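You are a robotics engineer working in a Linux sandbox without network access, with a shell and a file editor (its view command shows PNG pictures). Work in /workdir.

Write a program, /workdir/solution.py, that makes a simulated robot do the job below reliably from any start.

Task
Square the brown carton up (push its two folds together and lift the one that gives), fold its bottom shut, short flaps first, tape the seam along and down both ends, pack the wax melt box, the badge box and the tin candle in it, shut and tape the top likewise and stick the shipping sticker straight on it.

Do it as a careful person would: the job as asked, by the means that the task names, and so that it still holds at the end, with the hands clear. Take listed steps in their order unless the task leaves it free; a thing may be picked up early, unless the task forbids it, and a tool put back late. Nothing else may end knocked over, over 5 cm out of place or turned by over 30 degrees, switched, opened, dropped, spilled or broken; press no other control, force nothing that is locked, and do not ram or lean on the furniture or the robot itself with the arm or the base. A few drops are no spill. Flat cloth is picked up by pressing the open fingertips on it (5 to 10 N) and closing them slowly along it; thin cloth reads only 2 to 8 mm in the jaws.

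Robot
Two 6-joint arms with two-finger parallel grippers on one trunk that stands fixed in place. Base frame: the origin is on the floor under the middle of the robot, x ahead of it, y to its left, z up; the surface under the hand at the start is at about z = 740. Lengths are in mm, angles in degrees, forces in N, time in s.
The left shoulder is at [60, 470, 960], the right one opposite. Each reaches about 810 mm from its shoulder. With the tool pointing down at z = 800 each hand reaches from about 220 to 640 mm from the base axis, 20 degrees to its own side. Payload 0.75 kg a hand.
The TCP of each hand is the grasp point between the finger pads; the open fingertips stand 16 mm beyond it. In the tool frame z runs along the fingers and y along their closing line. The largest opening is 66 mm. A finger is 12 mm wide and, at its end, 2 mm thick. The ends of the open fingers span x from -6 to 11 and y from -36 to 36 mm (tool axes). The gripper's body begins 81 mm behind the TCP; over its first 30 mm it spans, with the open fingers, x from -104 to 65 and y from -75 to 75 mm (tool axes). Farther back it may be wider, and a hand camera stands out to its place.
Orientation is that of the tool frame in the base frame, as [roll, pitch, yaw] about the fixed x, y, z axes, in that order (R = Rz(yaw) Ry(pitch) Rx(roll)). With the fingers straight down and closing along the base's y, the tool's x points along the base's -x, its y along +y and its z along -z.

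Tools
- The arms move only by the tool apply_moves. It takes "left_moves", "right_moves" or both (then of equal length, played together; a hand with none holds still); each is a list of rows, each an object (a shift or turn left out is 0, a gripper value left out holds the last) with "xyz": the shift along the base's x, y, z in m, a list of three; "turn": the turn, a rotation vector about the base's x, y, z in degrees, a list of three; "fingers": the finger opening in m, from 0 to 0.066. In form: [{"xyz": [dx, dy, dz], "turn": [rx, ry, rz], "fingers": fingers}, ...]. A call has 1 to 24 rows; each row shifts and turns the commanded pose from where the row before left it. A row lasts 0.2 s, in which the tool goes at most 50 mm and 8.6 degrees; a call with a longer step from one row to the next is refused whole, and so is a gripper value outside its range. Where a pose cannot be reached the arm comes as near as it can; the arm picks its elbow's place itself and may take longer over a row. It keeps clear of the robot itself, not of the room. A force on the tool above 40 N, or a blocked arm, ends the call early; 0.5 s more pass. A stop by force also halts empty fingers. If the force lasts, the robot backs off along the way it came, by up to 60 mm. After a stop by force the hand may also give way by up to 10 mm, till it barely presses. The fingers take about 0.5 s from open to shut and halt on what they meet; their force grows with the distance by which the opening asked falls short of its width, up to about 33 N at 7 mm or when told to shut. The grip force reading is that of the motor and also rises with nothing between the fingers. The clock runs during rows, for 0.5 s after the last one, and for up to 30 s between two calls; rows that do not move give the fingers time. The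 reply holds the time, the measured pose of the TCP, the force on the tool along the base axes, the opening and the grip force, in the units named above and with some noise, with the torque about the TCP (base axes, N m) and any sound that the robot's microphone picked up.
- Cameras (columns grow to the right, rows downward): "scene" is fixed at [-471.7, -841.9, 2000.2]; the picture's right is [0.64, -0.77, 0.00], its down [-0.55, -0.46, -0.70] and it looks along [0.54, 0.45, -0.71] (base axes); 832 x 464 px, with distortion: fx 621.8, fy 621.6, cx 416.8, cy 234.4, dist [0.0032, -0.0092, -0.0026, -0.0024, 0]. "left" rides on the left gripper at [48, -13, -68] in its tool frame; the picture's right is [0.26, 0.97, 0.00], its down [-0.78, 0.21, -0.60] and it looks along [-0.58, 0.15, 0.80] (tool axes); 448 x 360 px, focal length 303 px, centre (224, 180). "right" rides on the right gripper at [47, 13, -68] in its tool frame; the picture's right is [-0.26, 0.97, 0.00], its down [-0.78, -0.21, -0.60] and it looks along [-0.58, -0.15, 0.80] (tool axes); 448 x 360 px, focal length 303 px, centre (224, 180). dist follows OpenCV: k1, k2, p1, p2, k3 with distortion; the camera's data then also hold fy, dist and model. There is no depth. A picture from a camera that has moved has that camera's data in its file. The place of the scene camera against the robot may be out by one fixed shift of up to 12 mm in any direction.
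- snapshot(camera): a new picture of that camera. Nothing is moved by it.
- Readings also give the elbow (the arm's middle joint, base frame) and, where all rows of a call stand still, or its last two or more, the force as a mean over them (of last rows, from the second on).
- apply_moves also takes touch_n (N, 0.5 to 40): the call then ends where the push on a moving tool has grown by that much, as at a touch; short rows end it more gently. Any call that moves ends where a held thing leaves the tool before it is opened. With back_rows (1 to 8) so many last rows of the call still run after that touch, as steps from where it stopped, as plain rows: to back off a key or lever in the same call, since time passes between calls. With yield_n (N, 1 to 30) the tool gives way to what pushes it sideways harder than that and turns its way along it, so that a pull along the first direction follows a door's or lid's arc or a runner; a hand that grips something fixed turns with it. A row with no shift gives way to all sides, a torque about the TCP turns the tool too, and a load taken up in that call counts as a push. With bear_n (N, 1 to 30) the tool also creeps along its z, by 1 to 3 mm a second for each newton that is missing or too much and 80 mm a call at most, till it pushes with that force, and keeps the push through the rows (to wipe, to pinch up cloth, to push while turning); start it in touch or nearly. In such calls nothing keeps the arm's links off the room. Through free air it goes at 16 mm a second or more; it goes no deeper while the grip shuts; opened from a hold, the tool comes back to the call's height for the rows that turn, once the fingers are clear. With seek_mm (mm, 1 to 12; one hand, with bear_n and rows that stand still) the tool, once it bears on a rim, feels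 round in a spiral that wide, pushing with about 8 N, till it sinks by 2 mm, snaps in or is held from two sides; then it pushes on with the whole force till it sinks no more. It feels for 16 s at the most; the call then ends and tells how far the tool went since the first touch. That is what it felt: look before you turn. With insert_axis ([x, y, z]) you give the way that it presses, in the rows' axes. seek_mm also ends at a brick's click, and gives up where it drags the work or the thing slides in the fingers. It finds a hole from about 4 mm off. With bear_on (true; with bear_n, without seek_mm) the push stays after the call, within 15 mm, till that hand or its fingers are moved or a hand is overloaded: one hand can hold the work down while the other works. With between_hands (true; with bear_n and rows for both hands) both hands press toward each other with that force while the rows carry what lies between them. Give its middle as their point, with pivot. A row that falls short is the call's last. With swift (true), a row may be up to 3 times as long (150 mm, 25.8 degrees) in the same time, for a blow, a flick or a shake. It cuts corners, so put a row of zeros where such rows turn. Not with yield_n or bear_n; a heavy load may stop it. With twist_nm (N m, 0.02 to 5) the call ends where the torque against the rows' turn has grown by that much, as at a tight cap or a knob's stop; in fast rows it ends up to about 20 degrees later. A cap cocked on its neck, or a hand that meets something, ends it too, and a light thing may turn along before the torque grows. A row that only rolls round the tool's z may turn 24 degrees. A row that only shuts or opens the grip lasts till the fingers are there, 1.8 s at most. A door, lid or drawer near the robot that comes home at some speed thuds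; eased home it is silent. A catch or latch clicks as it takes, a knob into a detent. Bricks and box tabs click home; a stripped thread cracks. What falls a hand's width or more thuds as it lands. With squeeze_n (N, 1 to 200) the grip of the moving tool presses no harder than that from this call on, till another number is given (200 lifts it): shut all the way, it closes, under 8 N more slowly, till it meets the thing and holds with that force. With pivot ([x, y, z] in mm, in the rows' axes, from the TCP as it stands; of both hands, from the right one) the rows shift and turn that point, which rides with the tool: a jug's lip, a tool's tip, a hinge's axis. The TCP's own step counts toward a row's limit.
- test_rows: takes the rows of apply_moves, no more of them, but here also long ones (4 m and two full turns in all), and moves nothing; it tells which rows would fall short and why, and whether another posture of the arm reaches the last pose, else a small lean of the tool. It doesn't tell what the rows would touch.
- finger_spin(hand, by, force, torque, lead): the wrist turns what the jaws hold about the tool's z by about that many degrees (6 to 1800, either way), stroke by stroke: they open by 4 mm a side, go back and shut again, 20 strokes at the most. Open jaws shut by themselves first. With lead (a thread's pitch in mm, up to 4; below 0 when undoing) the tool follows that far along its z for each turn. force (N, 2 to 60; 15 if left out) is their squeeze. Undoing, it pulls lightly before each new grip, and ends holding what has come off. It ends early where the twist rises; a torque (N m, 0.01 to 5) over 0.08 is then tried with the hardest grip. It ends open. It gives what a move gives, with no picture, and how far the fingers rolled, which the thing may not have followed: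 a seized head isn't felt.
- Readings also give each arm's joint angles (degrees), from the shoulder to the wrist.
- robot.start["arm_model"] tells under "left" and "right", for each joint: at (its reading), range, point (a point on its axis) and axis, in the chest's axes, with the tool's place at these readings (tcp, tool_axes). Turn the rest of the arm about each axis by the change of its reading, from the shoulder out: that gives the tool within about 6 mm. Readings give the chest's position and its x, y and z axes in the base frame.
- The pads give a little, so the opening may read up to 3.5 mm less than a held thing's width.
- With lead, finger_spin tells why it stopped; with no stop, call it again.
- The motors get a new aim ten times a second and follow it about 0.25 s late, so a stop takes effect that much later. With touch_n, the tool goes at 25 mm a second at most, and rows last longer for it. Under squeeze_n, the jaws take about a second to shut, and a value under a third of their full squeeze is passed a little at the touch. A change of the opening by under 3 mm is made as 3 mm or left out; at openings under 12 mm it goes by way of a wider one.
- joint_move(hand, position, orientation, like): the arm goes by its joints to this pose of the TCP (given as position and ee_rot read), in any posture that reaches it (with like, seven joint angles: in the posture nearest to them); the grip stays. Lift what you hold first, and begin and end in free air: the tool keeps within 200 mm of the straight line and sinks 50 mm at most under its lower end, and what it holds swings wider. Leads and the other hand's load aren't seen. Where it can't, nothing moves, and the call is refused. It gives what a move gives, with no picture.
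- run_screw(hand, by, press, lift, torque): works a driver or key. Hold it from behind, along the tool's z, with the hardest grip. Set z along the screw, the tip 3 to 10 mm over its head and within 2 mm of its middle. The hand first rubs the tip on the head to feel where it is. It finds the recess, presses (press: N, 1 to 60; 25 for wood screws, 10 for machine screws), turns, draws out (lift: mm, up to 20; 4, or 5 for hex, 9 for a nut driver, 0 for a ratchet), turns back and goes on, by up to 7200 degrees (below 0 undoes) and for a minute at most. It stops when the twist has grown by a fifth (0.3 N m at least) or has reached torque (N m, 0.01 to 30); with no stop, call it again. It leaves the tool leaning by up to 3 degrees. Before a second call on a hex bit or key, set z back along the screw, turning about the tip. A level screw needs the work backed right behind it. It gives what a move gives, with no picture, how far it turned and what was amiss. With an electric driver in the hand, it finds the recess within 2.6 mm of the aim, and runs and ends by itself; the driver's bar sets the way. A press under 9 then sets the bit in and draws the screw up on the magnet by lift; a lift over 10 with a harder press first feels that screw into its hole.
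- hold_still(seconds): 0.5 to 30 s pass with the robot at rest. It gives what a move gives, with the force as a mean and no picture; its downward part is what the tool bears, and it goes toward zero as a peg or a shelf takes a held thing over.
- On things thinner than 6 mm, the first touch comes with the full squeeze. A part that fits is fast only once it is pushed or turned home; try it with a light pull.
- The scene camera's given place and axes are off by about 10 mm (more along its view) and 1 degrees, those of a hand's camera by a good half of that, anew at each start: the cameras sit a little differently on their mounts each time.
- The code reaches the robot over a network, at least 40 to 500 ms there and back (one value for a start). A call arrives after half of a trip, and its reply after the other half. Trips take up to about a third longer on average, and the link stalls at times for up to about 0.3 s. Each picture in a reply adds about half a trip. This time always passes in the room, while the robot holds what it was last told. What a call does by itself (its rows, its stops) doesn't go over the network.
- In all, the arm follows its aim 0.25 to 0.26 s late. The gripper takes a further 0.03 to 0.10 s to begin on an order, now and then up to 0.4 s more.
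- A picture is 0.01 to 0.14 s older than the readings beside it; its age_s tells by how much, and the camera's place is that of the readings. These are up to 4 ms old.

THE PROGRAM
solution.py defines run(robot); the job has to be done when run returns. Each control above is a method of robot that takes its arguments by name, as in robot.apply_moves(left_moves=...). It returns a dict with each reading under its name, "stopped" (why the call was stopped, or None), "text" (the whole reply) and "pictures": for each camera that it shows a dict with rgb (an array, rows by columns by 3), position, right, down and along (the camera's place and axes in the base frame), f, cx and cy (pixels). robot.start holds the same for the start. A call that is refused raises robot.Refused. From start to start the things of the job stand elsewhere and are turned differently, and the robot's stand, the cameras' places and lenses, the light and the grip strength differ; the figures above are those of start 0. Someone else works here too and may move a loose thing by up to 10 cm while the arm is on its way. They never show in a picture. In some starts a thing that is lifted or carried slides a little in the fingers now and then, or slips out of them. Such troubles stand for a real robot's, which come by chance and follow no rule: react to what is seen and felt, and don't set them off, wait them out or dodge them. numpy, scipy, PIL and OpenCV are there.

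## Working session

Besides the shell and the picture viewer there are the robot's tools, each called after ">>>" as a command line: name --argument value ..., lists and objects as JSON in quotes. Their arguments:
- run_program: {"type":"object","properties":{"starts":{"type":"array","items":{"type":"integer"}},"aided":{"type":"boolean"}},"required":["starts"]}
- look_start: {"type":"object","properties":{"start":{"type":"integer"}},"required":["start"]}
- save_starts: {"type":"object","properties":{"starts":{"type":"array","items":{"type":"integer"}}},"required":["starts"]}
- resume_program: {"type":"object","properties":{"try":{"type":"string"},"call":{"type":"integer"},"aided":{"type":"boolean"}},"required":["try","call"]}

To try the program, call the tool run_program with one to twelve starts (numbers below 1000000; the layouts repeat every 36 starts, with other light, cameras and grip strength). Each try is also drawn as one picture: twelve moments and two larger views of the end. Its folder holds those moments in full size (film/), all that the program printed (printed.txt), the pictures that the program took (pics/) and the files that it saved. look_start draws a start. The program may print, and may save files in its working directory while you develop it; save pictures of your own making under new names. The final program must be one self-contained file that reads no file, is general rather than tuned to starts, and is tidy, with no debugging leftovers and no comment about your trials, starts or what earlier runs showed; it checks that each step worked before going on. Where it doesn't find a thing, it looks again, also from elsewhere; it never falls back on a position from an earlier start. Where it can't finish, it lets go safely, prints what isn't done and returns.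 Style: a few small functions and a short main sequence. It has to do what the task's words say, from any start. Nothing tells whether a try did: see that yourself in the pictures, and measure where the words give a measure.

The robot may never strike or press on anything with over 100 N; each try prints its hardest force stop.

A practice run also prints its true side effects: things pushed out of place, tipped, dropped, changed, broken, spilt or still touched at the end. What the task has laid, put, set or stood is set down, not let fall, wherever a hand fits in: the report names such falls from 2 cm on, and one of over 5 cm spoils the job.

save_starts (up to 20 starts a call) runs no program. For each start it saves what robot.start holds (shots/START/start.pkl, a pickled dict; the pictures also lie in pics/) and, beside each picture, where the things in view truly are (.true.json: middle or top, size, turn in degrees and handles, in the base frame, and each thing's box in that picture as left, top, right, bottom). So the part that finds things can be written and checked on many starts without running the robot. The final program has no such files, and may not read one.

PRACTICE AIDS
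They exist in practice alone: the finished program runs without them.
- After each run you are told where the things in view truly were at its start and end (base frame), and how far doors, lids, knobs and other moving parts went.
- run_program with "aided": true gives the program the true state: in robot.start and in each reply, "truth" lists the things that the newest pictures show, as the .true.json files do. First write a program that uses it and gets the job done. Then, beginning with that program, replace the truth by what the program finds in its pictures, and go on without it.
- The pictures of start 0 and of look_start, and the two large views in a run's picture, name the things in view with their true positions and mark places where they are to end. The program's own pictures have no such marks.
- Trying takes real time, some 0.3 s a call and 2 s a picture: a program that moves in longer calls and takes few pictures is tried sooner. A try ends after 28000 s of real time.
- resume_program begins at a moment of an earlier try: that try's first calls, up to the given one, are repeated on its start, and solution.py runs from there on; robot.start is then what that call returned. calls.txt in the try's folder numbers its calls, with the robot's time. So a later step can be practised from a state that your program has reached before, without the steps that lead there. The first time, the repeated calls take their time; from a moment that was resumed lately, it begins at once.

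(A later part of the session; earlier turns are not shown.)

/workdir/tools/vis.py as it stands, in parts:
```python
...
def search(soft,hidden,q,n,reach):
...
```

```bash
cd /workdir; W=175 tools/st 090_start0 erect '.' | cut -c1-175 | grep -v jump | tail -62
```

```text
[135] square_up r 381.0 -415.1 855.8 e 1.7 2.3 2.8 F 0 -9 5 P 0 9 -7  op 0.0 q -9 7 126 35 56 -27
[135] square_up l 375.1 -101.4 742.2 e -0.2 -1.4 -0.0 F 4 5 -2 P 0 -9 0  op 0.0 q 53 60 57 36 40 -147
[136] square_up r 380.3 -398.6 868.3 e 1.2 2.2 1.9 F 1 -6 4 P 0 8 -7  op 0.0 q -7 5 125 35 56 -24
[136] square_up l 375.1 -101.6 742.5 e -0.2 -1.5 0.2 F 4 3 -2 P 0 -8 0  op 0.0 q 53 59 60 41 38 -152
[137] square_up r 379.3 -381.0 878.4 e 0.3 1.5 1.2 F 2 -4 4 P 0 7 -8  op 0.0 q -3 3 125 35 57 -20
[137] square_up l 375.1 -101.8 742.5 e -0.2 -1.8 0.3 F 4 2 -2 P 0 -7 0  op 0.0 q 52 59 63 47 35 -159
[138] square_up r 379.0 -361.3 886.2 e 0.1 1.5 0.7 F 2 -4 4 P 0 6 -11  op 0.0 q 0 2 124 35 56 -16
[138] square_up l 375.0 -101.9 742.5 e -0.3 -1.8 0.3 F 4 0 -3 P 0 -6 0  op 0.0 q 52 58 64 52 34 -163
[139] square_up r 378.5 -343.7 890.4 e -0.3 -1.6 -0.4 F 2 -3 6 P 0 5 -14  op 0.0 q 4 2 124 34 56 -12
[139] square_up l 374.7 -102.1 742.8 e -0.6 -2.0 0.5 F 2 2 -4 P 0 -5 0  op 0.0 q 52 58 65 53 33 -164
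[140] square_up r 378.3 -325.8 892.8 e -0.4 -4.9 -0.1 F 2 -2 6 P 0 3 -15  op 0.0 q 7 2 123 34 54 -8
[140] square_up l 374.1 -101.9 742.5 e -1.2 -1.8 0.2 F 2 -2 -4 P 0 -3 0  op 0.0 q 52 58 65 52 33 -164
[141] square_up l 378.0 -10.9 922.8 e 3.2 -0.8 0.6 F 2 -4 0 P 0 0 0  op 0.0 q 45 28 84 44 45 -158
[142] square_up r 378.5 -301.5 892.1 e -0.1 -2.0 -0.2 F -3 -2 15 P 0 1 -13  op 0.0 q 12 3 122 34 53 -5
[143] square_up r 378.0 -278.0 888.2 e -0.4 0.5 -0.1 F -1 -1 8 P 0 1 -9  op 0.0 q 16 4 121 35 51 -2
[144] square_up r 376.8 -256.4 879.9 e -1.5 1.9 -1.9 F 0 1 4 P 0 1 -7  op 0.0 q 19 6 120 36 48 -1
[145] square_up r 375.9 -233.3 866.9 e -2.3 1.5 -2.2 F 0 0 5 P 0 1 -6  op 0.0 q 23 9 119 37 45 2
[146] square_up r 374.5 -213.9 850.4 e -3.6 0.2 -2.2 F -1 -2 8 P 0 1 -6  op 0.0 q 26 12 119 38 42 2
[148] square_up r 379.2 -351.5 890.3 e 0.3 1.2 1.2 F 3 1 0 P 0 0 0  op 0.0 q 2 2 124 35 56 -14
[149] square_up r 377.5 -392.5 928.0 e -1.6 0.2 -1.2 F 0 1 -3 P 0 0 0  op 0.0 q -5 -2 120 31 67 -15
[150] leave l 342.5 218.6 1031.1 e 2.5 -1.4 1.1 F 0 -1 -2 P 0 0 0  op 65.8 q 40 5 86 4 91 -139
[150] leave r 356.9 -400.0 1029.8 e -3.1 -0.0 -0.2 F -1 0 -2 P 0 0 0  op 65.8 q -7 -11 110 29 85 -7
## [155] see_carton lying 366.2 -300.7 -93.2 28.0 flaps 0 0 0 0 q 0.12 | true 327.2 -359.2 816.5 az -94.1 uz -0.00 vz 0.00 th 75 ft=1 fb=1 rt=0 rb=0 bt=0 bb=0 lt=0 lb=0
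## [155] see_carton lying 360.8 -358.9 -92.8 75.5 flaps 0 0 0 0 q 0.32 | true 327.2 -359.2 816.5 az -94.1 uz -0.00 vz 0.00 th 75 ft=1 fb=1 rt=0 rb=0 bt=0 bb=0 lt=0 lb=0
## [160] see_carton lying 356.7 -326.3 -93.0 46.9 flaps 0 0 0 0 q 0.29 | true 327.2 -359.2 816.5 az -94.1 uz -0.00 vz 0.00 th 75 fb=1 rt=0 rb=0 bt=0 bb=0 lt=0 lb=0
## [160] see_carton lying 327.9 -357.2 -93.3 74.5 flaps 0 0 0 0 q 0.88 | true 327.2 -359.2 816.5 az -94.1 uz -0.00 vz 0.00 th 75 fb=1 rt=0 rb=0 bt=0 bb=0 lt=0 lb=0
## TROUBLE the left arm cannot follow its path
[161] strive l 339.4 220.6 1031.2 e -0.6 0.6 1.2 F 1 0 2 P 0 0 0  op 65.8 q 39 -19 121 7 43 -83
[162] strive l 339.8 220.6 1030.6 e -0.2 0.6 0.6 F 1 0 1 P 0 0 0  op 65.8 q 39 -19 121 7 43 -83
[163] strive r 359.6 -401.8 1028.0 e -0.4 -1.8 -2.0 F -3 0 0 P 0 0 0  op 65.8 q -17 1 108 46 99 -6
[164] strive r 360.1 -401.9 1028.0 e 0.1 -1.9 -2.0 F -3 0 0 P 0 0 0  op 65.8 q -17 1 108 46 99 -6
## [169] see_carton lying 328.3 -354.8 -93.5 73.3 flaps 0 0 0 0 q 0.87 | true 327.2 -359.2 816.5 az -94.1 uz -0.00 vz 0.00 th 75 ft=1 fb=1 rt=0 rb=0 bt=0 bb=0 lt=0 lb=0
## TROUBLE the left arm cannot follow its path
[170] strive l 339.5 221.2 1032.7 e -0.5 1.2 2.7 F 3 -2 1 P 0 0 0  op 65.8 q 27 -13 114 33 58 -105
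[171] strive l 338.7 221.4 1031.9 e -1.3 1.4 1.9 F 4 -2 1 P 0 0 0  op 65.8 q 27 -14 115 33 58 -105
[172] strive r 358.5 -401.0 1028.1 e -1.5 -1.0 -1.9 F -2 0 -1 P 0 0 0  op 65.8 q -3 9 91 25 111 6
[173] strive r 358.9 -400.8 1027.9 e -1.1 -0.8 -2.1 F -4 0 -1 P 0 0 0  op 65.8 q -3 9 91 25 111 6
## [178] see_carton lying 328.0 -356.5 -93.4 73.8 flaps 0 0 0 0 q 0.87 | true 327.2 -359.2 816.5 az -94.1 uz -0.00 vz 0.00 th 75 ft=1 fb=1 rt=0 rb=0 bt=0 bb=0 lt=0 lb=0
## TROUBLE the left arm cannot follow its path
[179] strive l 340.0 219.4 1032.3 e -0.0 -0.6 2.3 F 2 -1 1 P 0 0 0  op 65.8 q 29 -18 121 34 46 -122
[180] strive l 339.8 219.2 1032.0 e -0.2 -0.8 2.0 F 2 -1 0 P 0 0 0  op 65.8 q 29 -18 122 34 46 -122
[181] strive r 359.3 -400.2 1028.0 e -0.7 -0.2 -2.0 F -2 0 0 P 0 0 0  op 65.8 q -3 10 90 25 111 7
[182] strive r 359.6 -400.1 1028.0 e -0.4 -0.1 -2.0 F -3 0 0 P 0 0 0  op 65.8 q -3 10 90 25 111 7
## [187] see_carton lying 328.6 -354.6 -93.5 73.3 flaps 0 0 0 0 q 0.85 | true 327.2 -359.2 816.5 az -94.1 uz -0.00 vz 0.00 th 75 ft=1 fb=1 rt=0 rb=0 bt=0 bb=0 lt=0 lb=0
## TROUBLE the left arm cannot follow its path
[188] strive l 341.2 219.8 1034.6 e 1.2 -0.2 4.6 F 2 -1 0 P 0 0 0  op 65.8 q 29 -22 130 46 34 -150
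[189] strive l 340.8 219.7 1034.5 e 0.8 -0.3 4.5 F 2 -2 0 P 0 0 0  op 65.8 q 29 -23 130 46 34 -150
[190] strive r 359.4 -400.9 1028.2 e -0.6 -0.9 -1.8 F -3 -1 0 P 0 0 0  op 65.8 q -3 10 90 25 112 7
[191] strive r 359.9 -400.8 1028.3 e -0.1 -0.8 -1.7 F -3 1 -1 P 0 0 0  op 65.8 q -3 10 90 25 112 7
## TROUBLE the left arm cannot follow its path
==== FAILED Traceback (most recent call last):
File "solution.py", line 2059, in run
try: step(job)
~~~~^^^^^
File "solution.py", line 1863, in <lambda>
"squaring the carton up": lambda job: job.repeat(square_up),
~~~~~~~~~~^^^^^^^^^^^
File "solution.py", line 2053, in _repeat
return _rep(s,f,*a,**k)
File "solution.py", line 1011, in repeat
raise Trouble(trouble)
<run_path>.Trouble: the left arm cannot follow its path
```

```bash
cd /workdir; W=175 tools/st 090_start0 erect '##|touch_table r|slide_flat|seat_on' | cut -c1-150 | head -24 | awk 'NR<=40'; echo; W=175 tools/st 090_start15 erect '.' | cut -c1-150 | grep -E '##|!|square_up r .* (8[5-9][0-9]|9[0-9][0-9])\.|seat_on_roof' | head -60
```

```text
[87] slide_flat r 360.5 -248.7 756.3 e 1.4 2.0 0.3 F 0 0 1 P 0 0 0  op 65.8 q 36 25 117 1 38 28
[88] touch_table r 359.0 -249.6 754.3 e -0.0 1.0 -0.7 F 1 1 1 P 0 0 0  op 65.8 q 36 25 117 1 37 28
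[89] touch_table r 359.0 -249.6 754.0 e -0.1 1.1 0.0 F 0 1 1 P 0 0 0  op 65.8 q 36 25 117 1 37 28
[90] touch_table r 359.5 -250.7 752.4 e 0.5 -0.0 -0.6 F 1 0 1 P 0 0 0  op 65.8 q 36 25 117 1 37 28
[91] touch_table r 359.6 -250.6 751.7 e 0.6 0.1 -0.3 F 0 1 2 P 0 0 0  op 65.8 q 36 25 117 1 37 28
[92] touch_table r 359.7 -250.7 751.6 e 0.6 0.0 0.6 F -1 -1 8 P 0 0 0  op 65.5 q 36 25 117 1 37 28
[93] touch_table r 359.7 -250.7 751.5 e 0.6 0.0 1.5 F -1 -1 12 P 0 0 0  op 65.5 q 36 25 117 1 37 28
[94] slide_flat r 356.3 -311.8 751.7 e 1.3 -1.8 0.2 F 3 2 1 P 0 0 -9  op 65.5 q 28 21 125 1 33 31
[95] slide_flat r 353.6 -312.4 831.3 e -1.4 -2.4 -0.8 F 0 0 -2 P 0 0 0  op 65.8 q 28 8 123 1 47 31
## [101] see_carton lying 377.3 -282.8 -89.7 1.6 flaps 0 0 0 0 q 1.00 | true 374.8 -284.7 746.5 az -90.2 uz 0.00 vz -0.00 th 2 ft=0 fb=0 bt=0 bb=0 lt=
[108] seat_on_folds l 376.7 -90.9 752.8 e 0.5 -2.1 2.8 F -5 7 9 P 0 0 0  op 43.1 q 54 59 54 26 47 -138
[108] seat_on_folds r 379.5 -477.8 750.2 e 1.1 -0.9 0.2 F 0 -1 1 P 0 0 0  op 0.0 q -20 26 125 38 45 -47
[109] touch_table r 379.3 -477.8 748.5 e 0.9 -0.9 -0.5 F 1 0 2 P 0 0 0  op 0.0 q -20 26 125 39 45 -47
[110] touch_table r 378.3 -477.6 746.4 e -0.0 -0.7 -1.6 F 0 0 1 P 0 0 0  op 0.0 q -20 27 125 39 45 -47
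[111] touch_table r 378.5 -477.5 746.2 e 0.1 -0.7 -0.8 F 0 0 1 P 0 0 0  op 0.0 q -20 27 125 39 45 -47
[112] touch_table r 378.1 -477.2 745.1 e -0.3 -0.4 -0.9 F 0 0 2 P 0 0 0  op 0.0 q -20 27 125 39 44 -47
[113] touch_table r 378.0 -477.1 743.7 e -0.4 -0.3 -1.3 F 0 0 1 P 0 0 0  op 0.0 q -20 27 125 39 44 -48
[114] touch_table r 377.9 -477.0 743.3 e -0.5 -0.2 -0.7 F 0 0 1 P 0 0 0  op 0.0 q -20 27 125 39 44 -48
[115] touch_table r 378.0 -477.2 742.5 e -0.4 -0.3 -0.5 F 0 0 1 P 0 0 0  op 0.0 q -20 27 125 39 44 -48
[116] touch_table r 378.0 -476.9 741.4 e -0.4 -0.0 -0.6 F -1 1 1 P 0 0 0  op 0.0 q -20 27 125 39 44 -48
[117] touch_table r 377.8 -477.0 740.6 e -0.6 -0.1 -0.4 F -1 -1 1 P 0 0 0  op 0.0 q -20 28 125 39 44 -48
[118] touch_table r 377.7 -476.9 739.7 e -0.7 -0.0 -0.3 F -1 -1 5 P 0 0 0  op 0.0 q -20 28 125 40 44 -48
[119] touch_table r 377.9 -476.9 739.6 e -0.5 -0.1 0.6 F -6 0 11 P 0 0 0  op 0.0 q -20 28 125 40 44 -49
[120] touch_table r 378.0 -476.9 739.5 e -0.4 -0.1 1.5 F -8 0 13 P 0 0 0  op 0.0 q -20 28 125 40 44 -49

## [111] see_carton lying 385.9 -275.6 -87.7 -0.3 flaps 0 0 0 0 q 0.92 | true 382.5 -272.0 746.2 az -87.8 uz -0.00 vz -0.00 th 2 ft=0 fb=0 rt=0 rb=0 b
[146] square_up r 392.9 -410.2 855.3 e 0.3 2.5 2.8 F 2 -7 3 P 0 9 -7  op 0.0 q -7 10 121 34 59 -30
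[147] square_up r 391.0 -393.6 867.8 e -0.8 2.5 2.1 F 2 -4 3 P 0 8 -7  op 0.0 q -4 8 121 34 59 -26
[148] square_up r 389.3 -376.3 878.2 e -1.8 1.5 1.6 F 0 -4 4 P 0 7 -8  op 0.0 q -1 7 120 34 60 -23
[149] square_up r 388.1 -357.7 885.4 e -2.3 0.5 0.4 F -1 -4 8 P 0 6 -11  op 0.0 q 2 6 120 33 59 -19
[150] square_up r 387.4 -338.7 890.0 e -2.1 -1.2 -0.3 F 1 -4 8 P 0 5 -14  op 0.0 q 6 5 120 33 59 -16
[151] square_up r 386.6 -321.2 892.2 e -2.0 -5.0 -0.3 F -2 -2 8 P 0 3 -15  op 0.0 q 9 5 119 33 57 -12
[153] square_up r 385.6 -295.4 891.1 e -2.1 -0.5 -0.6 F -2 -1 15 P 0 1 -13  op 0.0 q 13 6 118 33 56 -9
[154] square_up r 385.1 -273.5 887.1 e -1.8 0.4 -0.5 F -2 0 9 P 0 1 -9  op 0.0 q 17 7 117 34 54 -7
[155] square_up r 383.0 -252.7 880.0 e -3.1 1.1 -0.7 F -1 1 8 P 0 1 -7  op 0.0 q 20 9 117 35 52 -5
[156] square_up r 380.9 -229.9 866.5 e -4.3 0.2 -2.0 F -1 0 4 P 0 1 -6  op 0.0 q 24 12 116 36 49 -3
[159] square_up r 387.9 -348.9 889.6 e -2.0 -1.3 2.7 F 2 1 -2 P 0 0 0  op 0.0 q 4 5 120 33 59 -18
[160] square_up r 390.5 -390.2 927.7 e -1.1 -2.6 0.8 F -1 0 -2 P 0 0 0  op 0.0 q -3 2 116 30 69 -19
## [166] see_carton lying 375.7 -224.1 -87.8 77.7 flaps 0 0 0 0 q 0.82 | true 375.0 -222.9 817.5 az -87.8 uz -0.00 vz 0.00 th 80 ft=1 fb=0 rt=0 rb=0 b
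! stopped in row 7 (left hand): the force on the tool passed its limit at 40 N (the readings are from after the stop); the commanded pose is now the m
## TROUBLE a move was stopped: stopped in row 7 (left hand): the force on the tool passed its limit at 40 N (the readings are from after the stop); th
[173] seat_on_roof l 370.6 -82.0 751.8 e -0.0 -0.0 -0.0 F 0 0 3 P 0 0 0  op 33.7 q 54 53 74 -130 -27 16
[173] seat_on_roof r 380.6 -309.3 908.8 e -0.0 -0.0 -0.0 F -2 -1 -1 P 0 0 0  op 0.0 q 27 6 109 0 66 25
## [190] see_carton lying 374.4 -233.0 -87.5 78.5 flaps 0 0 0 0 q 0.90 | true 375.1 -229.9 817.5 az -87.9 uz -0.00 vz -0.00 th 80 ft=1 fb=0 rt=0 rb=0 
[197] seat_on_roof l 371.2 -94.6 749.1 e 2.8 -0.3 2.1 F -2 6 6 P 0 0 0  op 25.7 q 55 55 71 -132 -27 20
[197] seat_on_roof r 379.0 -319.2 910.7 e 0.9 -1.3 1.7 F 0 1 1 P 0 0 0  op 0.0 q 26 4 111 0 65 23
[198] seat_on_roof l 368.5 -107.0 742.9 e -0.6 2.2 -4.1 F -4 6 3 P 0 0 0  op 0.0 q 56 57 66 -137 -29 25
[198] seat_on_roof r 377.9 -318.6 893.1 e -0.3 -0.7 -0.9 F -2 -2 10 P 0 0 -5  op 0.0 q 26 6 112 0 63 23
[199] square_up r 377.0 -307.2 895.1 e -0.7 7.6 1.2 F 1 -2 11 P 0 5 -14  op 0.0 q 27 6 112 1 62 24
[200] square_up r 375.8 -289.4 895.6 e -1.0 4.5 -0.4 F 3 -2 12 P 0 3 -15  op 0.0 q 30 7 110 1 63 27
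[202] square_up r 374.5 -269.3 893.9 e -1.4 3.8 -1.0 F 0 0 9 P 0 1 -13  op 0.0 q 33 9 107 0 64 30
[203] square_up r 373.9 -250.0 889.3 e -1.1 2.7 -1.6 F 0 0 6 P 0 1 -9  op 0.0 q 35 12 105 0 64 32
[204] square_up r 372.7 -230.6 882.2 e -1.5 2.5 -1.8 F -1 0 4 P 0 1 -7  op 0.0 q 38 14 104 0 63 35
[205] square_up r 369.6 -208.5 868.5 e -3.5 1.8 -3.4 F -2 -2 3 P 0 1 -6  op 0.0 q 40 17 102 0 62 37
[206] square_up r 368.0 -189.1 851.4 e -4.3 1.3 -4.1 F -1 -3 3 P 0 1 -6  op 0.0 q 42 21 100 0 61 40
[208] square_up r 378.5 -323.8 893.0 e 0.4 0.9 2.4 F 3 2 0 P 0 0 0  op 0.0 q 25 5 113 0 62 23
[209] square_up r 378.1 -366.2 928.4 e -1.8 -1.5 -2.2 F 0 1 -3 P 0 0 0  op 0.0 q 19 0 112 0 68 16
## [215] see_carton lying 371.8 -236.2 -87.7 76.6 flaps 0 0 0 0 q 0.89 | true 371.4 -235.0 817.5 az -87.9 uz -0.00 vz -0.00 th 79 ft=1 fb=0 rt=0 rb=0 
[222] seat_on_roof l 368.5 -95.8 749.0 e 2.3 -0.8 2.0 F 0 1 2 P 0 0 0  op 22.1 q 55 55 71 -132 -27 19
[222] seat_on_roof r 375.9 -323.5 908.0 e 0.7 -0.1 0.0 F 0 1 0 P 0 0 0  op 0.0 q 25 4 112 0 65 23
[223] seat_on_roof l 366.6 -108.9 745.5 e -0.2 1.0 -1.5 F -2 3 0 P 0 0 0  op 0.0 q 56 57 66 -137 -29 25
[223] seat_on_roof r 375.3 -323.8 893.1 e 0.1 -0.3 0.2 F -1 -2 9 P 0 0 -5  op 0.0 q 25 5 113 0 63 23
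[224] square_up r 373.2 -308.9 895.1 e -1.7 6.2 0.2 F 1 -2 10 P 0 5 -14  op 0.0 q 27 6 112 1 63 24
[225] square_up r 372.4 -292.6 895.5 e -1.7 1.7 -1.0 F -1 -3 12 P 0 3 -15  op 0.0 q 29 7 110 1 64 26
[227] square_up r 371.7 -273.7 894.1 e -1.6 -0.2 -1.1 F 0 0 6 P 0 1 -13  op 0.0 q 32 9 108 1 64 29
[228] square_up r 370.4 -253.3 889.4 e -2.1 -0.0 -1.6 F 0 -1 2 P 0 1 -9  op 0.0 q 35 11 106 0 64 32
[229] square_up r 369.8 -232.9 881.3 e -2.0 1.0 -2.4 F -3 -1 3 P 0 1 -7  op 0.0 q 38 14 104 0 64 35
[230] square_up r 369.3 -210.7 868.4 e -1.5 1.0 -2.7 F -2 -2 2 P 0 1 -6  op 0.0 q 40 17 102 0 63 37
[231] square_up r 368.8 -191.5 852.2 e -1.3 0.6 -2.9 F -2 -1 2 P 0 1 -6  op 0.0 q 42 20 100 0 61 39
[233] square_up r 376.9 -323.1 895.2 e 1.5 1.6 5.3 F 0 1 6 P 0 0 0  op 0.0 q 25 5 113 0 62 23
[234] square_up r 375.9 -365.4 931.2 e -1.0 -0.8 1.3 F 0 -1 -2 P 0 0 0  op 0.0 q 19 -1 113 0 69 16
## [240] see_carton lying 369.8 -232.8 -88.7 81.9 flaps 0 0 0 0 q 0.89 | true 370.2 -230.6 818.2 az -88.5 uz 0.00 vz 0.00 th 84 ft=1 fb=0 rt=0 rb=0 bt
[247] seat_on_roof l 368.0 -97.4 750.7 e 1.2 0.8 3.7 F -3 5 6 P 0 0 0  op 30.0 q 55 55 70 47 28 -160
[247] seat_on_roof r 373.0 -313.9 914.3 e 1.4 -0.6 3.8 F 1 0 2 P 0 0 0  op 0.0 q 27 3 111 0 66 26
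[248] seat_on_roof l 366.9 -112.3 742.3 e -0.2 1.0 -4.7 F -3 4 0 P 0 0 0  op 0.0 q 56 58 64 43 30 -155
[248] seat_on_roof r 371.2 -315.0 894.7 e -0.4 -1.7 -0.8 F -2 -1 12 P 0 0 -5  op 0.0 q 27 5 113 0 63 25
[249] square_up r 370.5 -296.8 895.6 e -0.3 2.4 -0.5 F -1 -3 14 P 0 3 -15  op 0.0 q 29 6 111 0 63 27
[251] square_up r 369.4 -275.0 893.4 e -0.9 3.3 -1.7 F 1 0 12 P 0 1 -13  op 0.0 q 32 8 109 1 63 30
[252] square_up r 369.1 -254.9 889.0 e -0.9 3.1 -1.7 F 0 0 7 P 0 1 -9  op 0.0 q 35 10 107 0 63 33
[253] square_up r 367.7 -234.3 881.0 e -1.8 4.1 -2.8 F -1 -1 5 P 0 1 -7  op 0.0 q 38 13 105 0 62 36
[254] square_up r 366.2 -212.2 867.7 e -2.8 3.5 -3.8 F -2 0 3 P 0 1 -6  op 0.0 q 40 16 103 0 62 38
[255] square_up r 365.4 -195.2 851.3 e -3.1 0.5 -4.0 F -4 -3 4 P 0 1 -6  op 0.0 q 42 20 101 0 60 40
[257] square_up r 371.4 -329.6 892.4 e -0.1 0.2 2.3 F 2 1 4 P 0 0 0  op 0.0 q 25 4 116 0 61 23
[258] square_up r 369.1 -369.6 928.9 e -3.3 0.2 -1.2 F 1 1 -2 P 0 0 0  op 0.0 q 18 -2 115 0 68 17
## TROUBLE a move was stopped: stopped in row 7 (left hand): the force on the tool passed its limit at 40 N (the readings are from after the stop); th
```

```bash
cd /workdir; for s in 3 8 17 24 34; do echo "-- $s"; W=175 tools/st 090_start$s erect '.' | cut -c1-130 | grep -E 'square_up r|see_carton' | tail -7 | grep -vE 'r [0-9.]+ -?[0-9.]+ (8[7-9][0-9]|9[0-9][0-9])\.'; done; cat runs/090_start0/calls.txt | sed -n '144,151p' | cut -c1-200
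```

```text
-- 3
[176] square_up r 366.7 -227.5 868.3 e -6.8 2.1 -2.3 F -2 0 4 P 0 1 -6  op 0.0 q 24 9 119 38 47 0
[177] square_up r 367.8 -208.3 852.6 e -5.5 0.6 -1.8 F -2 -2 6 P 0 1 -6  op 0.0 q 27 13 118 39 44 1
## [186] see_carton lying 370.6 -196.9 -91.0 91.9 flaps 0 0 0 0 q 0.75 | true 370.6 -199.0 818.5 az -91.2 uz -0.00 vz -0.00 th 93 
-- 8
[200] square_up r 340.9 -304.8 865.3 e -0.1 1.8 -3.0 F 0 2 7 P 0 1 -6  op 0.0 q 15 1 132 34 48 -12
[201] square_up r 341.0 -289.0 848.6 e 0.2 -2.7 -3.3 F -1 -2 5 P 0 1 -6  op 0.0 q 18 4 132 36 44 -12
## [210] see_carton lying 337.7 -276.9 -89.3 91.9 flaps 0 0 0 0 q 0.93 | true 334.8 -275.8 818.6 az -89.6 uz -0.00 vz -0.00 th 93 
-- 17
[173] square_up r 373.9 -224.2 867.5 e -4.7 1.5 -1.8 F -1 0 4 P 0 1 -6  op 0.0 q 25 11 117 34 48 0
[174] square_up r 371.9 -203.3 850.6 e -6.3 1.6 -2.5 F -2 -1 7 P 0 1 -6  op 0.0 q 28 14 116 36 45 1
## [183] see_carton lying 372.0 -195.0 -90.1 91.9 flaps 0 0 0 0 q 0.86 | true 370.5 -193.3 818.5 az -90.6 uz -0.00 vz -0.00 th 93 
-- 24
[237] square_up r 384.3 -235.9 869.8 e -1.7 -0.9 -0.4 F -2 -1 2 P 0 1 -6  op 0.0 q 23 10 118 35 46 -4
[238] square_up r 384.6 -214.6 852.3 e -1.6 -0.4 -1.5 F -2 -1 2 P 0 1 -6  op 0.0 q 26 14 117 36 42 -3
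## [247] see_carton lying 382.4 -198.8 -91.6 90.6 flaps 0 0 0 0 q 0.63 | true 380.1 -202.0 818.6 az -91.0 uz -0.00 vz 0.00 th 93 f
-- 34
[216] square_up r 374.1 -230.4 868.2 e -5.1 1.7 -2.0 F -2 0 4 P 0 1 -6  op 0.0 q 24 11 117 36 48 3
[217] square_up r 374.1 -210.3 851.7 e -5.0 1.1 -2.3 F -2 -1 5 P 0 1 -6  op 0.0 q 27 14 116 37 45 4
## [226] see_carton lying 374.6 -201.8 -91.3 92.3 flaps 0 0 0 0 q 0.86 | true 374.8 -199.0 818.6 az -91.2 uz -0.00 vz 0.00 th 93 f
144 207.8 s apply_moves
145 209.3 s apply_moves
146 210.9 s apply_moves
147 226.5 s hold_still
148 231.7 s apply_moves
149 232.7 s apply_moves
150 235.1 s apply_moves
151 236.7 s joint_move
```

```bash
cd /workdir; W=190 tools/st 090_start24 flip '.' | grep -v jump | cut -c1-190 | head -50; grep -n -B3 'held thing left' runs/090_start24/log.txt | cut -c1-150 | head -12
```

```text
==== flip call 433 real 2121 sim 830.1
## shows 11111111111111 55666666666556
[436] enter l 378.5 21.9 1042.2 e -1.4 0.9 -5.8 F -2 2 0 P 0 0 0  op 65.5 q 37 15 105 -84 -53 60
[436] enter r 379.7 -237.6 1044.6 e -0.8 -0.6 -3.4 F -2 0 1 P 0 0 0  op 65.8 q 5 2 122 80 80 -127
[440] clasp l 380.2 -9.5 900.6 e 0.2 -0.5 2.6 F -2 1 1 P 0 0 0  op 65.5 q 41 35 105 -66 -56 35
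[440] clasp r 381.6 -207.7 898.6 e 1.2 -0.6 0.6 F -2 -1 1 P 0 0 0  op 15.4 q 10 25 126 91 75 -154
[441] clasp l 383.0 -29.5 898.5 e 3.0 -0.5 0.5 F -2 15 2 P 0 -10 0  op 65.8 q 42 37 101 -65 -54 36
[441] clasp r 385.1 -188.0 897.4 e 4.8 -1.0 -0.6 F 0 -14 0 P 0 10 0  op 15.4 q 13 26 126 95 73 -155
[442] clasp l 306.4 -111.2 900.9 e 2.3 0.6 -2.1 F -3 16 1 P 1 -10 0  op 65.8 q 60 36 101 -36 -40 21
[442] clasp r 329.5 -267.6 903.6 e 3.5 0.6 0.6 F 4 -12 -2 P -1 10 0  op 15.4 q -1 21 133 76 82 -158
[443] clasp l 306.8 -111.8 898.9 e 2.8 -0.0 0.9 F 0 1 -2 P 0 0 0  op 65.5 q 60 37 101 -36 -41 21
[443] clasp r 330.2 -268.7 899.0 e 4.2 -0.5 1.0 F 0 -2 -1 P 0 0 0  op 15.4 q -1 22 133 76 82 -159
[444] clasp l 298.4 -72.3 1071.7 e -0.0 -0.1 3.7 F -1 0 -2 P 0 0 0  op 65.5 q 59 11 104 -64 -27 53
[444] clasp r 330.7 -305.4 1068.6 e -0.8 2.4 0.6 F 0 -1 -2 P 0 0 0  op 66.1 q -8 -4 124 70 97 -127
[445] leave l 338.6 217.7 1027.8 e -1.4 -2.3 -2.2 F 1 -1 -1 P 0 0 0  op 65.5 q 10 -7 137 -90 -70 49
[445] leave r 360.4 -399.2 1030.1 e 0.4 0.8 0.1 F -2 1 0 P 0 0 0  op 66.1 q -22 9 116 60 106 -136
## [450] see_carton inverted 317.9 -189.7 6.8 86.8 flaps 90 90 90 90 q 0.95 | true 315.8 -190.2 866.3 az 7.1 uz 0.00 vz -1.00 th 87 ft=0 fb=90 rt=0 rb=90 bb=90 lt=0 lb=90
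## shows 11111111111111 44444556667666
[453] enter l 301.3 -62.7 1013.5 e -1.3 -1.1 -2.5 F -2 3 1 P 0 0 0  op 65.5 q 57 16 109 -55 -34 -140
[453] enter r 332.4 -317.4 1015.2 e -0.7 0.4 -0.8 F -2 0 0 P 0 0 0  op 66.1 q -10 2 128 -112 -94 -138
[457] clasp l 307.5 -89.3 867.1 e 1.3 2.1 1.1 F -1 3 1 P 0 0 0  op 65.5 q 58 39 105 -36 -47 -162
[457] clasp r 330.9 -289.0 865.3 e 1.3 -1.0 -0.7 F -3 0 2 P 0 0 0  op 15.4 q -5 29 132 -106 -82 -165
[458] clasp l 312.1 -109.3 865.7 e 3.5 1.9 -0.3 F -4 16 4 P 1 -10 0  op 65.5 q 59 42 100 -36 -45 -161
[458] clasp r 330.1 -269.6 866.5 e 2.9 -1.4 0.5 F 2 -16 0 P -1 10 0  op 15.4 q -1 28 133 -102 -81 -165
[460] clasp l 317.3 -109.9 823.9 e 13.3 1.9 9.9 F -3 17 8 P 1 -10 0  op 65.5 q 59 49 98 -31 -49 13
[460] clasp r 328.3 -269.1 816.6 e 2.3 -0.8 2.6 F 0 -9 6 P -1 10 0  op 15.4 q -1 39 129 -102 -80 7
[461] clasp l 317.3 -111.8 811.2 e 13.3 0.0 17.2 F 1 2 1 P 0 0 0  op 65.8 q 60 51 97 -29 -51 12
[461] clasp r 331.6 -270.5 795.6 e 5.6 -2.2 1.6 F 2 -3 0 P 0 0 0  op 15.1 q -1 43 127 -101 -79 5
[462] clasp l 298.6 -75.0 967.2 e 0.2 -2.8 3.2 F 2 -3 -3 P 0 0 0  op 65.5 q 59 23 110 -42 -38 27
[462] clasp r 328.8 -306.2 965.2 e -2.8 1.6 1.2 F 0 0 -2 P 0 0 0  op 65.8 q -8 10 131 -111 -90 33
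[463] leave l 340.3 220.2 1035.6 e 0.3 0.2 5.6 F 3 -1 -1 P 0 0 0  op 65.5 q 9 -8 136 -90 -71 50
[463] leave r 359.5 -401.0 1031.8 e -0.5 -1.0 1.8 F 2 -2 0 P 0 0 0  op 65.8 q -26 -19 138 -111 -75 48
## [468] see_carton upright 311.0 -187.9 10.4 93.3 flaps -20 -4 -15 9 q 0.13 | true 313.4 -194.0 848.5 az 98.2 uz -1.00 vz -0.00 th 87 ft=0 fb=90 rb=90 bt=1 bb=90 lt=1 lb=90
## [468] see_carton upright 261.9 -196.8 10.5 88.5 flaps -13 -3 -24 9 q 0.72 | true 313.4 -194.0 848.5 az 98.2 uz -1.00 vz -0.00 th 87 ft=0 fb=90 rb=90 bt=1 bb=90 lt=1 lb=90
## shows 00000000000000 00000000000000
46-  ## [64] carry badge box 287.5 182.6 50.0 7.1 | true ([289.0, 175.0, 754.0], 50.0, 0)
47-[65] carry l 284.8 173.7 794.9 e 0.2 -0.7 0.9 F -1 1 2 P 0 0 0  op 66.1 q 23 31 129 -99 -61 21
48-[66] carry l 291.5 168.7 764.5 e 7.0 -5.8 10.5 F 0 -4 17 P 0 0 0  op 66.1 q 23 39 126 -95 -62 10
49:      ! stopped in row 3 (left hand): the held thing left the tool; the commanded pose is now the measured one
50:  ## TROUBLE a move was stopped: stopped in row 3 (left hand): the held thing left the tool; the commanded pose is now the measured one
--
81-[102] carry l 239.2 44.2 803.8 e 0.5 -2.0 1.8 F 1 -2 1 P 0 0 0  op 66.1 q 68 31 92 -1 56 -120
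82-[103] carry l 239.5 46.7 759.1 e 0.8 0.5 -2.9 F -1 0 1 P 0 0 0  op 66.1 q 68 36 93 -1 50 -120
83-[104] take_hold l 239.8 46.9 758.7 e 1.2 0.7 -3.3 F 0 -1 4 P 0 0 0  op 52.9 q 68 36 93 -1 50 -120
84:      ! stopped in row 5 (left hand): the held thing left the tool; the commanded pose is now the measured one
85:  ## TROUBLE a move was stopped: stopped in row 5 (left hand): the held thing left the tool; the commanded pose is now the measured one
```

```bash
cd /workdir; W=170 tools/st 090_start34 tape_bottom '##|!|roll r|roll_on_end' | cut -c1-150 | head -75
```

```text
## taped False
## [318] look_at tape gun 423.6 -645.4 5.2 8.7 | true ([426.0, -643.0, 769.0], 6.0, 0)
## [322] grasp_gun tape gun 424.6 -645.3 5.9 9.0 | true ([426.0, -643.0, 769.0], 6.0, 0)
## hold: roller nominal 134.6 3.8 -21.2 fit 134.9 14.0 -24.6 raw  [np.float64(0.78)] true ('133.6 25.3 -21.0', '0.2 5.6 -0.1')
[337] roll r 494.8 -87.8 1065.4 e -11.7 12.3 -3.2 F 7 1 -5 P -9 1 0 Mz -0.48 roller 109 10 -53 op 22.4 q 21 31 88 108 76 53
[338] roll r 487.9 -89.2 1065.6 e -18.3 16.7 -3.1 F 7 3 -5 P -11 1 0 Mz -0.49 roller 102 8 -53 op 23.1 q 21 31 89 107 78 53
[339] roll r 486.6 -92.8 1065.7 e -19.2 17.8 -4.9 F 8 2 -5 P -12 1 0 Mz -0.55 roller 100 4 -53 op 23.1 q 21 30 89 107 78 53
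[340] roll r 479.8 -94.6 1077.3 e -19.0 17.1 -5.5 F 8 1 -6 P -13 1 0 Mz -0.50 roller 97 1 -41 op 23.3 q 21 28 91 107 78 53
[341] roll r 472.4 -93.3 1089.3 e -19.4 17.9 -5.5 F 8 1 -6 P -13 1 0 Mz -0.48 roller 95 2 -29 op 23.5 q 21 26 91 106 77 53
[342] roll r 465.4 -93.2 1099.9 e -19.4 17.6 -5.6 F 8 1 -6 P -13 1 0 Mz -0.48 roller 95 2 -19 op 23.5 q 22 24 92 106 77 52
[343] roll r 462.4 -93.4 1107.8 e -19.0 17.2 -4.5 F 8 1 -5 P -13 1 0 Mz -0.43 roller 95 3 -11 op 23.5 q 22 23 92 106 77 52
[344] roll r 485.0 -93.1 1068.6 e -20.7 19.0 -0.1 F -2 -2 -2 P -12 1 0 Mz -0.32 roller 94 5 -50 op 23.5 q 21 30 90 107 79 55
[345] roll r 485.2 -93.1 1068.5 e -20.5 19.0 -0.2 F -1 -2 -2 P -13 1 0 Mz -0.38 roller 94 5 -50 op 23.5 q 21 30 89 107 79 55
[346] roll r 485.0 -93.1 1068.4 e -20.7 19.0 -2.3 F 6 0 -5 P -14 1 0 Mz -0.50 roller 94 5 -50 op 23.5 q 21 30 90 107 79 55
[347] roll r 476.5 -90.8 1075.9 e -22.3 20.8 -6.9 F 9 0 -6 P -15 1 0 Mz -0.49 roller 90 4 -42 op 24.2 q 21 28 90 106 78 55
[348] roll r 469.0 -89.7 1087.7 e -22.8 21.5 -7.1 F 9 2 -7 P -15 1 0 Mz -0.54 roller 88 5 -31 op 24.0 q 22 26 91 106 77 54
! heard: rip
[349] roll r 461.4 -89.0 1099.0 e -23.4 21.7 -6.5 F 8 1 -6 P -15 1 0 Mz -0.51 roller 88 6 -20 op 24.2 q 22 24 92 106 77 53
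[350] roll r 457.5 -89.2 1107.6 e -23.8 21.3 -4.7 F 9 1 -6 P -15 1 0 Mz -0.50 roller 88 6 -11 op 24.2 q 22 23 93 105 77 53
! heard: snap
[351] roll r 480.7 -89.5 1066.5 e -25.0 22.6 -2.2 F 0 -1 -2 P -14 1 0 Mz -0.35 roller 89 7 -52 op 24.2 q 21 30 90 107 79 55
[352] roll r 481.6 -89.7 1066.5 e -24.1 22.4 -2.1 F 1 -3 -3 P -15 1 0 Mz -0.39 roller 89 7 -52 op 24.2 q 21 30 90 107 79 55
[353] roll r 481.6 -89.8 1066.5 e -24.1 22.3 -4.1 F 6 0 -6 P -16 1 0 Mz -0.49 roller 89 7 -52 op 24.2 q 21 30 90 107 79 55
[354] roll r 473.3 -88.3 1074.9 e -25.4 23.4 -7.9 F 9 1 -6 P -17 1 0 Mz -0.59 roller 85 6 -43 op 24.4 q 22 28 91 106 78 55
[355] roll r 465.9 -86.9 1088.1 e -25.9 24.3 -6.7 F 9 2 -5 P -17 1 0 Mz -0.55 roller 83 8 -30 op 24.6 q 22 26 91 106 78 55
[356] roll r 457.1 -86.0 1099.3 e -27.7 24.8 -6.2 F 8 2 -6 P -17 1 0 Mz -0.54 roller 83 9 -19 op 24.6 q 23 24 92 106 77 53
[357] roll r 454.8 -85.7 1105.4 e -26.6 24.9 -6.9 F 7 1 -6 P -17 1 0 Mz -0.57 roller 83 10 -13 op 24.6 q 23 24 92 106 77 53
[358] roll r 461.3 -97.1 1116.5 e -13.1 13.0 -1.1 F 5 1 -5 P -7 0 0 Mz -0.07 roller 104 1 -1 op 22.9 q 22 22 93 106 77 50
[359] roll r 458.1 -100.2 1121.6 e -9.4 9.5 -2.1 F 6 1 -5 P -5 0 -1 Mz -0.03 roller 109 -3 5 op 22.0 q 21 20 94 106 76 48
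[360] roll r 445.1 -103.3 1129.5 e -2.3 3.2 0.3 F 4 2 -6 P -1 0 0 Mz 0.25 roller 108 -7 15 op 21.8 q 22 17 97 106 75 44
[361] roll r 424.4 -100.8 1128.6 e 1.5 -0.2 1.0 F 4 2 -5 P 0 0 0 Mz 0.17 roller 96 -6 16 op 21.8 q 23 14 103 108 74 39
! heard: rip
[362] roll r 418.9 -97.0 1125.7 e -1.3 -0.1 0.1 F 4 1 1 P 0 0 -7 Mz -0.09 roller 96 -4 15 op 21.8 q 24 14 103 107 73 37
[363] roll r 410.5 -94.4 1123.2 e -1.8 -0.6 -2.4 F 3 1 3 P 0 0 -11 Mz -0.33 roller 94 -4 14 op 21.8 q 25 13 105 107 73 35
[364] roll r 400.0 -91.7 1121.5 e -1.5 -0.9 -4.1 F 3 2 3 P 0 0 -11 Mz -0.45 roller 84 -3 13 op 21.8 q 26 11 106 107 72 34
! heard: rip
[365] roll r 387.9 -88.3 1121.1 e -1.7 -0.1 -4.5 F 3 1 2 P 0 0 -11 Mz -0.37 roller 71 -1 12 op 22.0 q 27 10 109 108 71 33
! heard: rip
[369] roll r 347.4 -86.0 1114.4 e -0.4 -0.9 -5.0 F 3 1 1 P 0 0 -11 Mz -0.38 roller 47 0 11 op 22.0 q 30 5 117 111 70 24
! heard: rip, rip
[370] roll r 297.8 -83.2 1106.1 e -0.8 -1.3 -4.9 F 2 2 1 P 0 0 -11 Mz -0.35 roller 14 0 11 op 22.0 q 35 -1 126 116 68 13
! heard: rip, rip
[371] roll r 251.8 -79.0 1095.7 e 1.3 -0.1 -5.0 F 3 2 0 P 0 0 -11 Mz -0.36 roller -16 2 10 op 22.0 q 41 -5 133 121 65 3
! heard: rip, rip
[372] roll r 205.4 -77.0 1084.5 e 2.0 0.1 -4.1 F 3 2 -1 P 0 0 -11 Mz -0.25 roller -48 0 10 op 22.0 q 49 -9 140 128 61 -8
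! heard: rip
[373] roll r 165.0 -75.3 1075.3 e 2.1 -0.6 -4.0 F 3 1 0 P 0 0 -11 Mz -0.37 roller -77 0 10 op 22.0 q 57 -12 145 137 59 -19
! heard: rip
[374] roll r 143.3 -73.0 1068.6 e 3.0 0.4 -3.5 F 2 3 0 P 0 0 -11 Mz -0.39 roller -93 0 9 op 22.0 q 63 -12 147 144 57 -27
[375] roll r 125.6 -72.2 1062.1 e 3.4 0.1 -2.6 F 1 2 -1 P 0 0 -11 Mz -0.33 roller -104 0 9 op 22.0 q 67 -12 149 149 56 -33
! heard: rip
[376] roll r 103.4 -69.9 1049.3 e 1.1 1.2 -3.6 F 1 0 -3 P 0 0 -6 Mz 0.29 roller -121 3 2 op 21.8 q 73 -11 150 155 58 -40
[377] roll r 85.7 -70.2 1037.6 e 0.6 1.4 2.0 F 0 0 -1 P 0 0 -1 Mz 0.35 roller -128 4 4 op 21.8 q 77 -8 152 161 61 -50
[378] roll r 80.6 -71.5 1014.9 e 3.0 2.3 3.2 F -1 0 -3 P 1 0 0 Mz 0.37 roller -125 2 -6 op 21.8 q 79 -3 154 164 66 -57
! heard: snap, rip
[379] roll r 96.7 -72.6 989.9 e 24.4 1.9 4.1 F -3 1 -1 P 10 -1 0 Mz 0.72 roller -102 -12 -15 op 25.1 q 78 3 155 168 72 -66
[380] roll r 99.2 -66.7 982.6 e 26.5 0.9 2.8 F -4 -2 -2 P 10 -1 0 Mz 0.73 roller -101 -7 -23 op 25.1 q 78 5 153 169 74 -66
[381] roll r 99.7 -61.5 974.1 e 26.6 2.0 3.3 F -4 -2 -1 P 10 -1 0 Mz 0.75 roller -101 -1 -32 op 25.1 q 78 9 152 169 76 -67
[382] roll r 99.8 -61.1 964.9 e 26.8 1.7 3.1 F -3 -2 -2 P 10 -1 0 Mz 0.77 roller -101 -1 -41 op 25.1 q 79 11 152 169 78 -67
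[383] roll r 99.7 -60.0 955.6 e 26.6 2.0 2.9 F -3 -2 -2 P 10 -1 0 Mz 0.82 roller -101 0 -50 op 25.1 q 79 14 152 169 81 -68
[384] roll r 99.4 -59.7 947.8 e 26.3 2.4 3.0 F -5 -1 -1 P 10 -1 0 Mz 0.75 roller -101 0 -58 op 25.1 q 79 16 152 169 83 -68
! heard: snap
## [412] see_carton inverted 420.8 -135.7 10.3 86.2 flaps 90 90 90 90 q 0.81 | true 422.5 -130.8 866.3 az 11.1 uz -0.00 vz -1.00 th 87 ft=0 fb=90 rb=9
## shows 11111111111111 66666666566666
## shows 001 001
## taped False
## [431] see_carton inverted 375.1 -108.7 -3.2 87.7 flaps 90 90 90 90 q 0.92 | true 375.5 -106.2 866.3 az -2.5 uz 0.00 vz -1.00 th 87 ft=0 fb=90 rt=0 
## shows 11111111111111 66666666666655
## shows 000 000
## taped False
## [436] look_at tape gun 433.4 -649.7 4.9 8.6 | true ([436.0, -647.0, 769.0], 5.0, 0)
## [440] grasp_gun tape gun 434.4 -649.3 5.2 9.1 | true ([436.0, -647.0, 769.0], 5.0, 0)
## hold: roller nominal 136.0 3.9 -21.0 fit 136.0 14.8 -21.8 raw  [np.float64(0.83)] true ('135.2 25.2 -19.1', '-1.2 5.8 -0.0')
[455] roll r 493.5 -84.0 1062.5 e -12.6 12.0 -3.4 F 8 2 -6 P -9 1 0 Mz -0.48 roller 107 10 -53 op 22.7 q 22 32 88 108 76 53
[456] roll r 487.5 -85.4 1062.9 e -18.3 16.5 -3.0 F 7 2 -6 P -11 1 0 Mz -0.50 roller 101 8 -53 op 23.1 q 22 31 89 107 77 53
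```

```bash
cd /workdir; cat tools/rips.py | head -30; python3 tools/rips.py 85 | cut -c1-200 | head -60
```

```text
import glob,re,sys
for f in sorted(glob.glob('runs/0[6-9]*/log.txt')+glob.glob('runs/1*/log.txt')):
    if len(sys.argv)>1 and f<'runs/'+sys.argv[1]: continue
    L=open(f).read().split('\n'); step=''; seq=None
    for i,l in enumerate(L):
        if l.startswith('===='): step=l.split()[1]
        if re.search(r'\] run_gun r',l): seq=[];pend=0
        elif seq is not None:
            if 'heard' in l: pend+=l.count('rip')
            m=re.search(r'\] roll r.*P (\S+) .* roller (\S+) (\S+) (\S+)',l)
            if m: seq.append(f"{m[2]}/{m[4]}"+'*'*pend); pend=0
            if len(seq)==13 or 'TROUBLE' in l:
                res=next((x.split()[-1] for x in L[i:] if '## taped' in x),'?')
                print(f[5:-8],step[5:],' '.join(seq),'TROUBLE' if 'TROUBLE' in l else '',res); seq=None
```

```bash
cd /workdir; grep -h '## hold' runs/08[5-9]*/log.txt runs/090*/log.txt | python3 -c "
import sys,re,numpy as np
R=[]
for l in sys.stdin:
    m=re.search(r\"nominal (\S+) (\S+) (\S+) fit (\S+) (\S+) (\S+) raw.*?(\d\.\d+)\)\] true \('(\S+) (\S+) (\S+)'\",l)
    if m: R.append([float(x) for x in m.groups()])
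R=np.array(R); np.set_printoptions(precision=1,suppress=True,linewidth=200)
n,f,t=R[:,1],R[:,4],R[:,8]
print('true-nom',t-n); print('meas-nom',2*(f-n)); print('q',R[:,6]*10); print('z err',R[:,9]-R[:,5]); print('u err',R[:,7]-R[:,3])
"; grep -c '## hold' runs/08[5-9]*/log.txt runs/090*/log.txt | tr '\n' ' ' | sed 's/runs.//g; s/.log.txt//g'
```

```text
true-nom [ 13.   -0.4   6.7   4.   13.5 -17.6  15.8  10.7   4.4   8.3  17.   17.5  12.3   9.5   7.1  11.    9.8   7.   14.8  11.5   0.5  21.5  21.3  18.3  22.5  21.8   7.3   3.3]
meas-nom [ 18.6 -11.   12.6  12.6  12.4   0.   14.8  13.8   8.6  13.6  10.8  12.2   6.4   8.    5.4   4.2   7.    7.   22.6  16.2   6.   20.4  21.8  20.2  20.2  21.6  13.    9.6]
q [8.5 8.2 8.3 8.5 8.5 1.1 8.1 7.9 7.9 8.4 8.3 8.6 8.8 8.6 9.3 9.  8.6 8.7 8.4 8.  7.7 7.8 8.3 8.3 8.1 8.5 8.2 8.2]
z err [ -0.8   0.4   3.    2.    5.8 -95.6   0.    2.5   1.2   2.4   2.4   1.7   3.3   1.5   0.5   0.5  -0.5  -0.6   4.2  -0.8  -0.3   3.6   2.7   2.5   1.5   2.3   1.1   1.1]
u err [ 0.7  2.4  1.   2.6  0.1 -7.1 -0.7  0.   0.5  0.7  0.3  0.4 -1.9 -1.6 -2.  -3.8 -2.  -2.4  2.2  1.6  0.8 -1.3 -0.8 -2.2 -0.2 -1.8  0.1 -1.2]
085_start0:2 085_start15:0 085_start16:2 085_start24:1 085_start3:3 085_start33:2 085_start8:0 086_start33:0 087_start16:0 087_start24:0 087_start3:0 088_start24:0 089_start1:0 089_start13:2 089_start15:2 089_start17:2 089_start20:0 089_start24:0 089_start3:0 089_start34:0 089_start36:0 089_start38:0 089_start5:0 089_start8:0 090_start0:0 090_start15:0 090_start17:2 090_start24:1 090_start3:2 090_start34:5 090_start8:2 
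```

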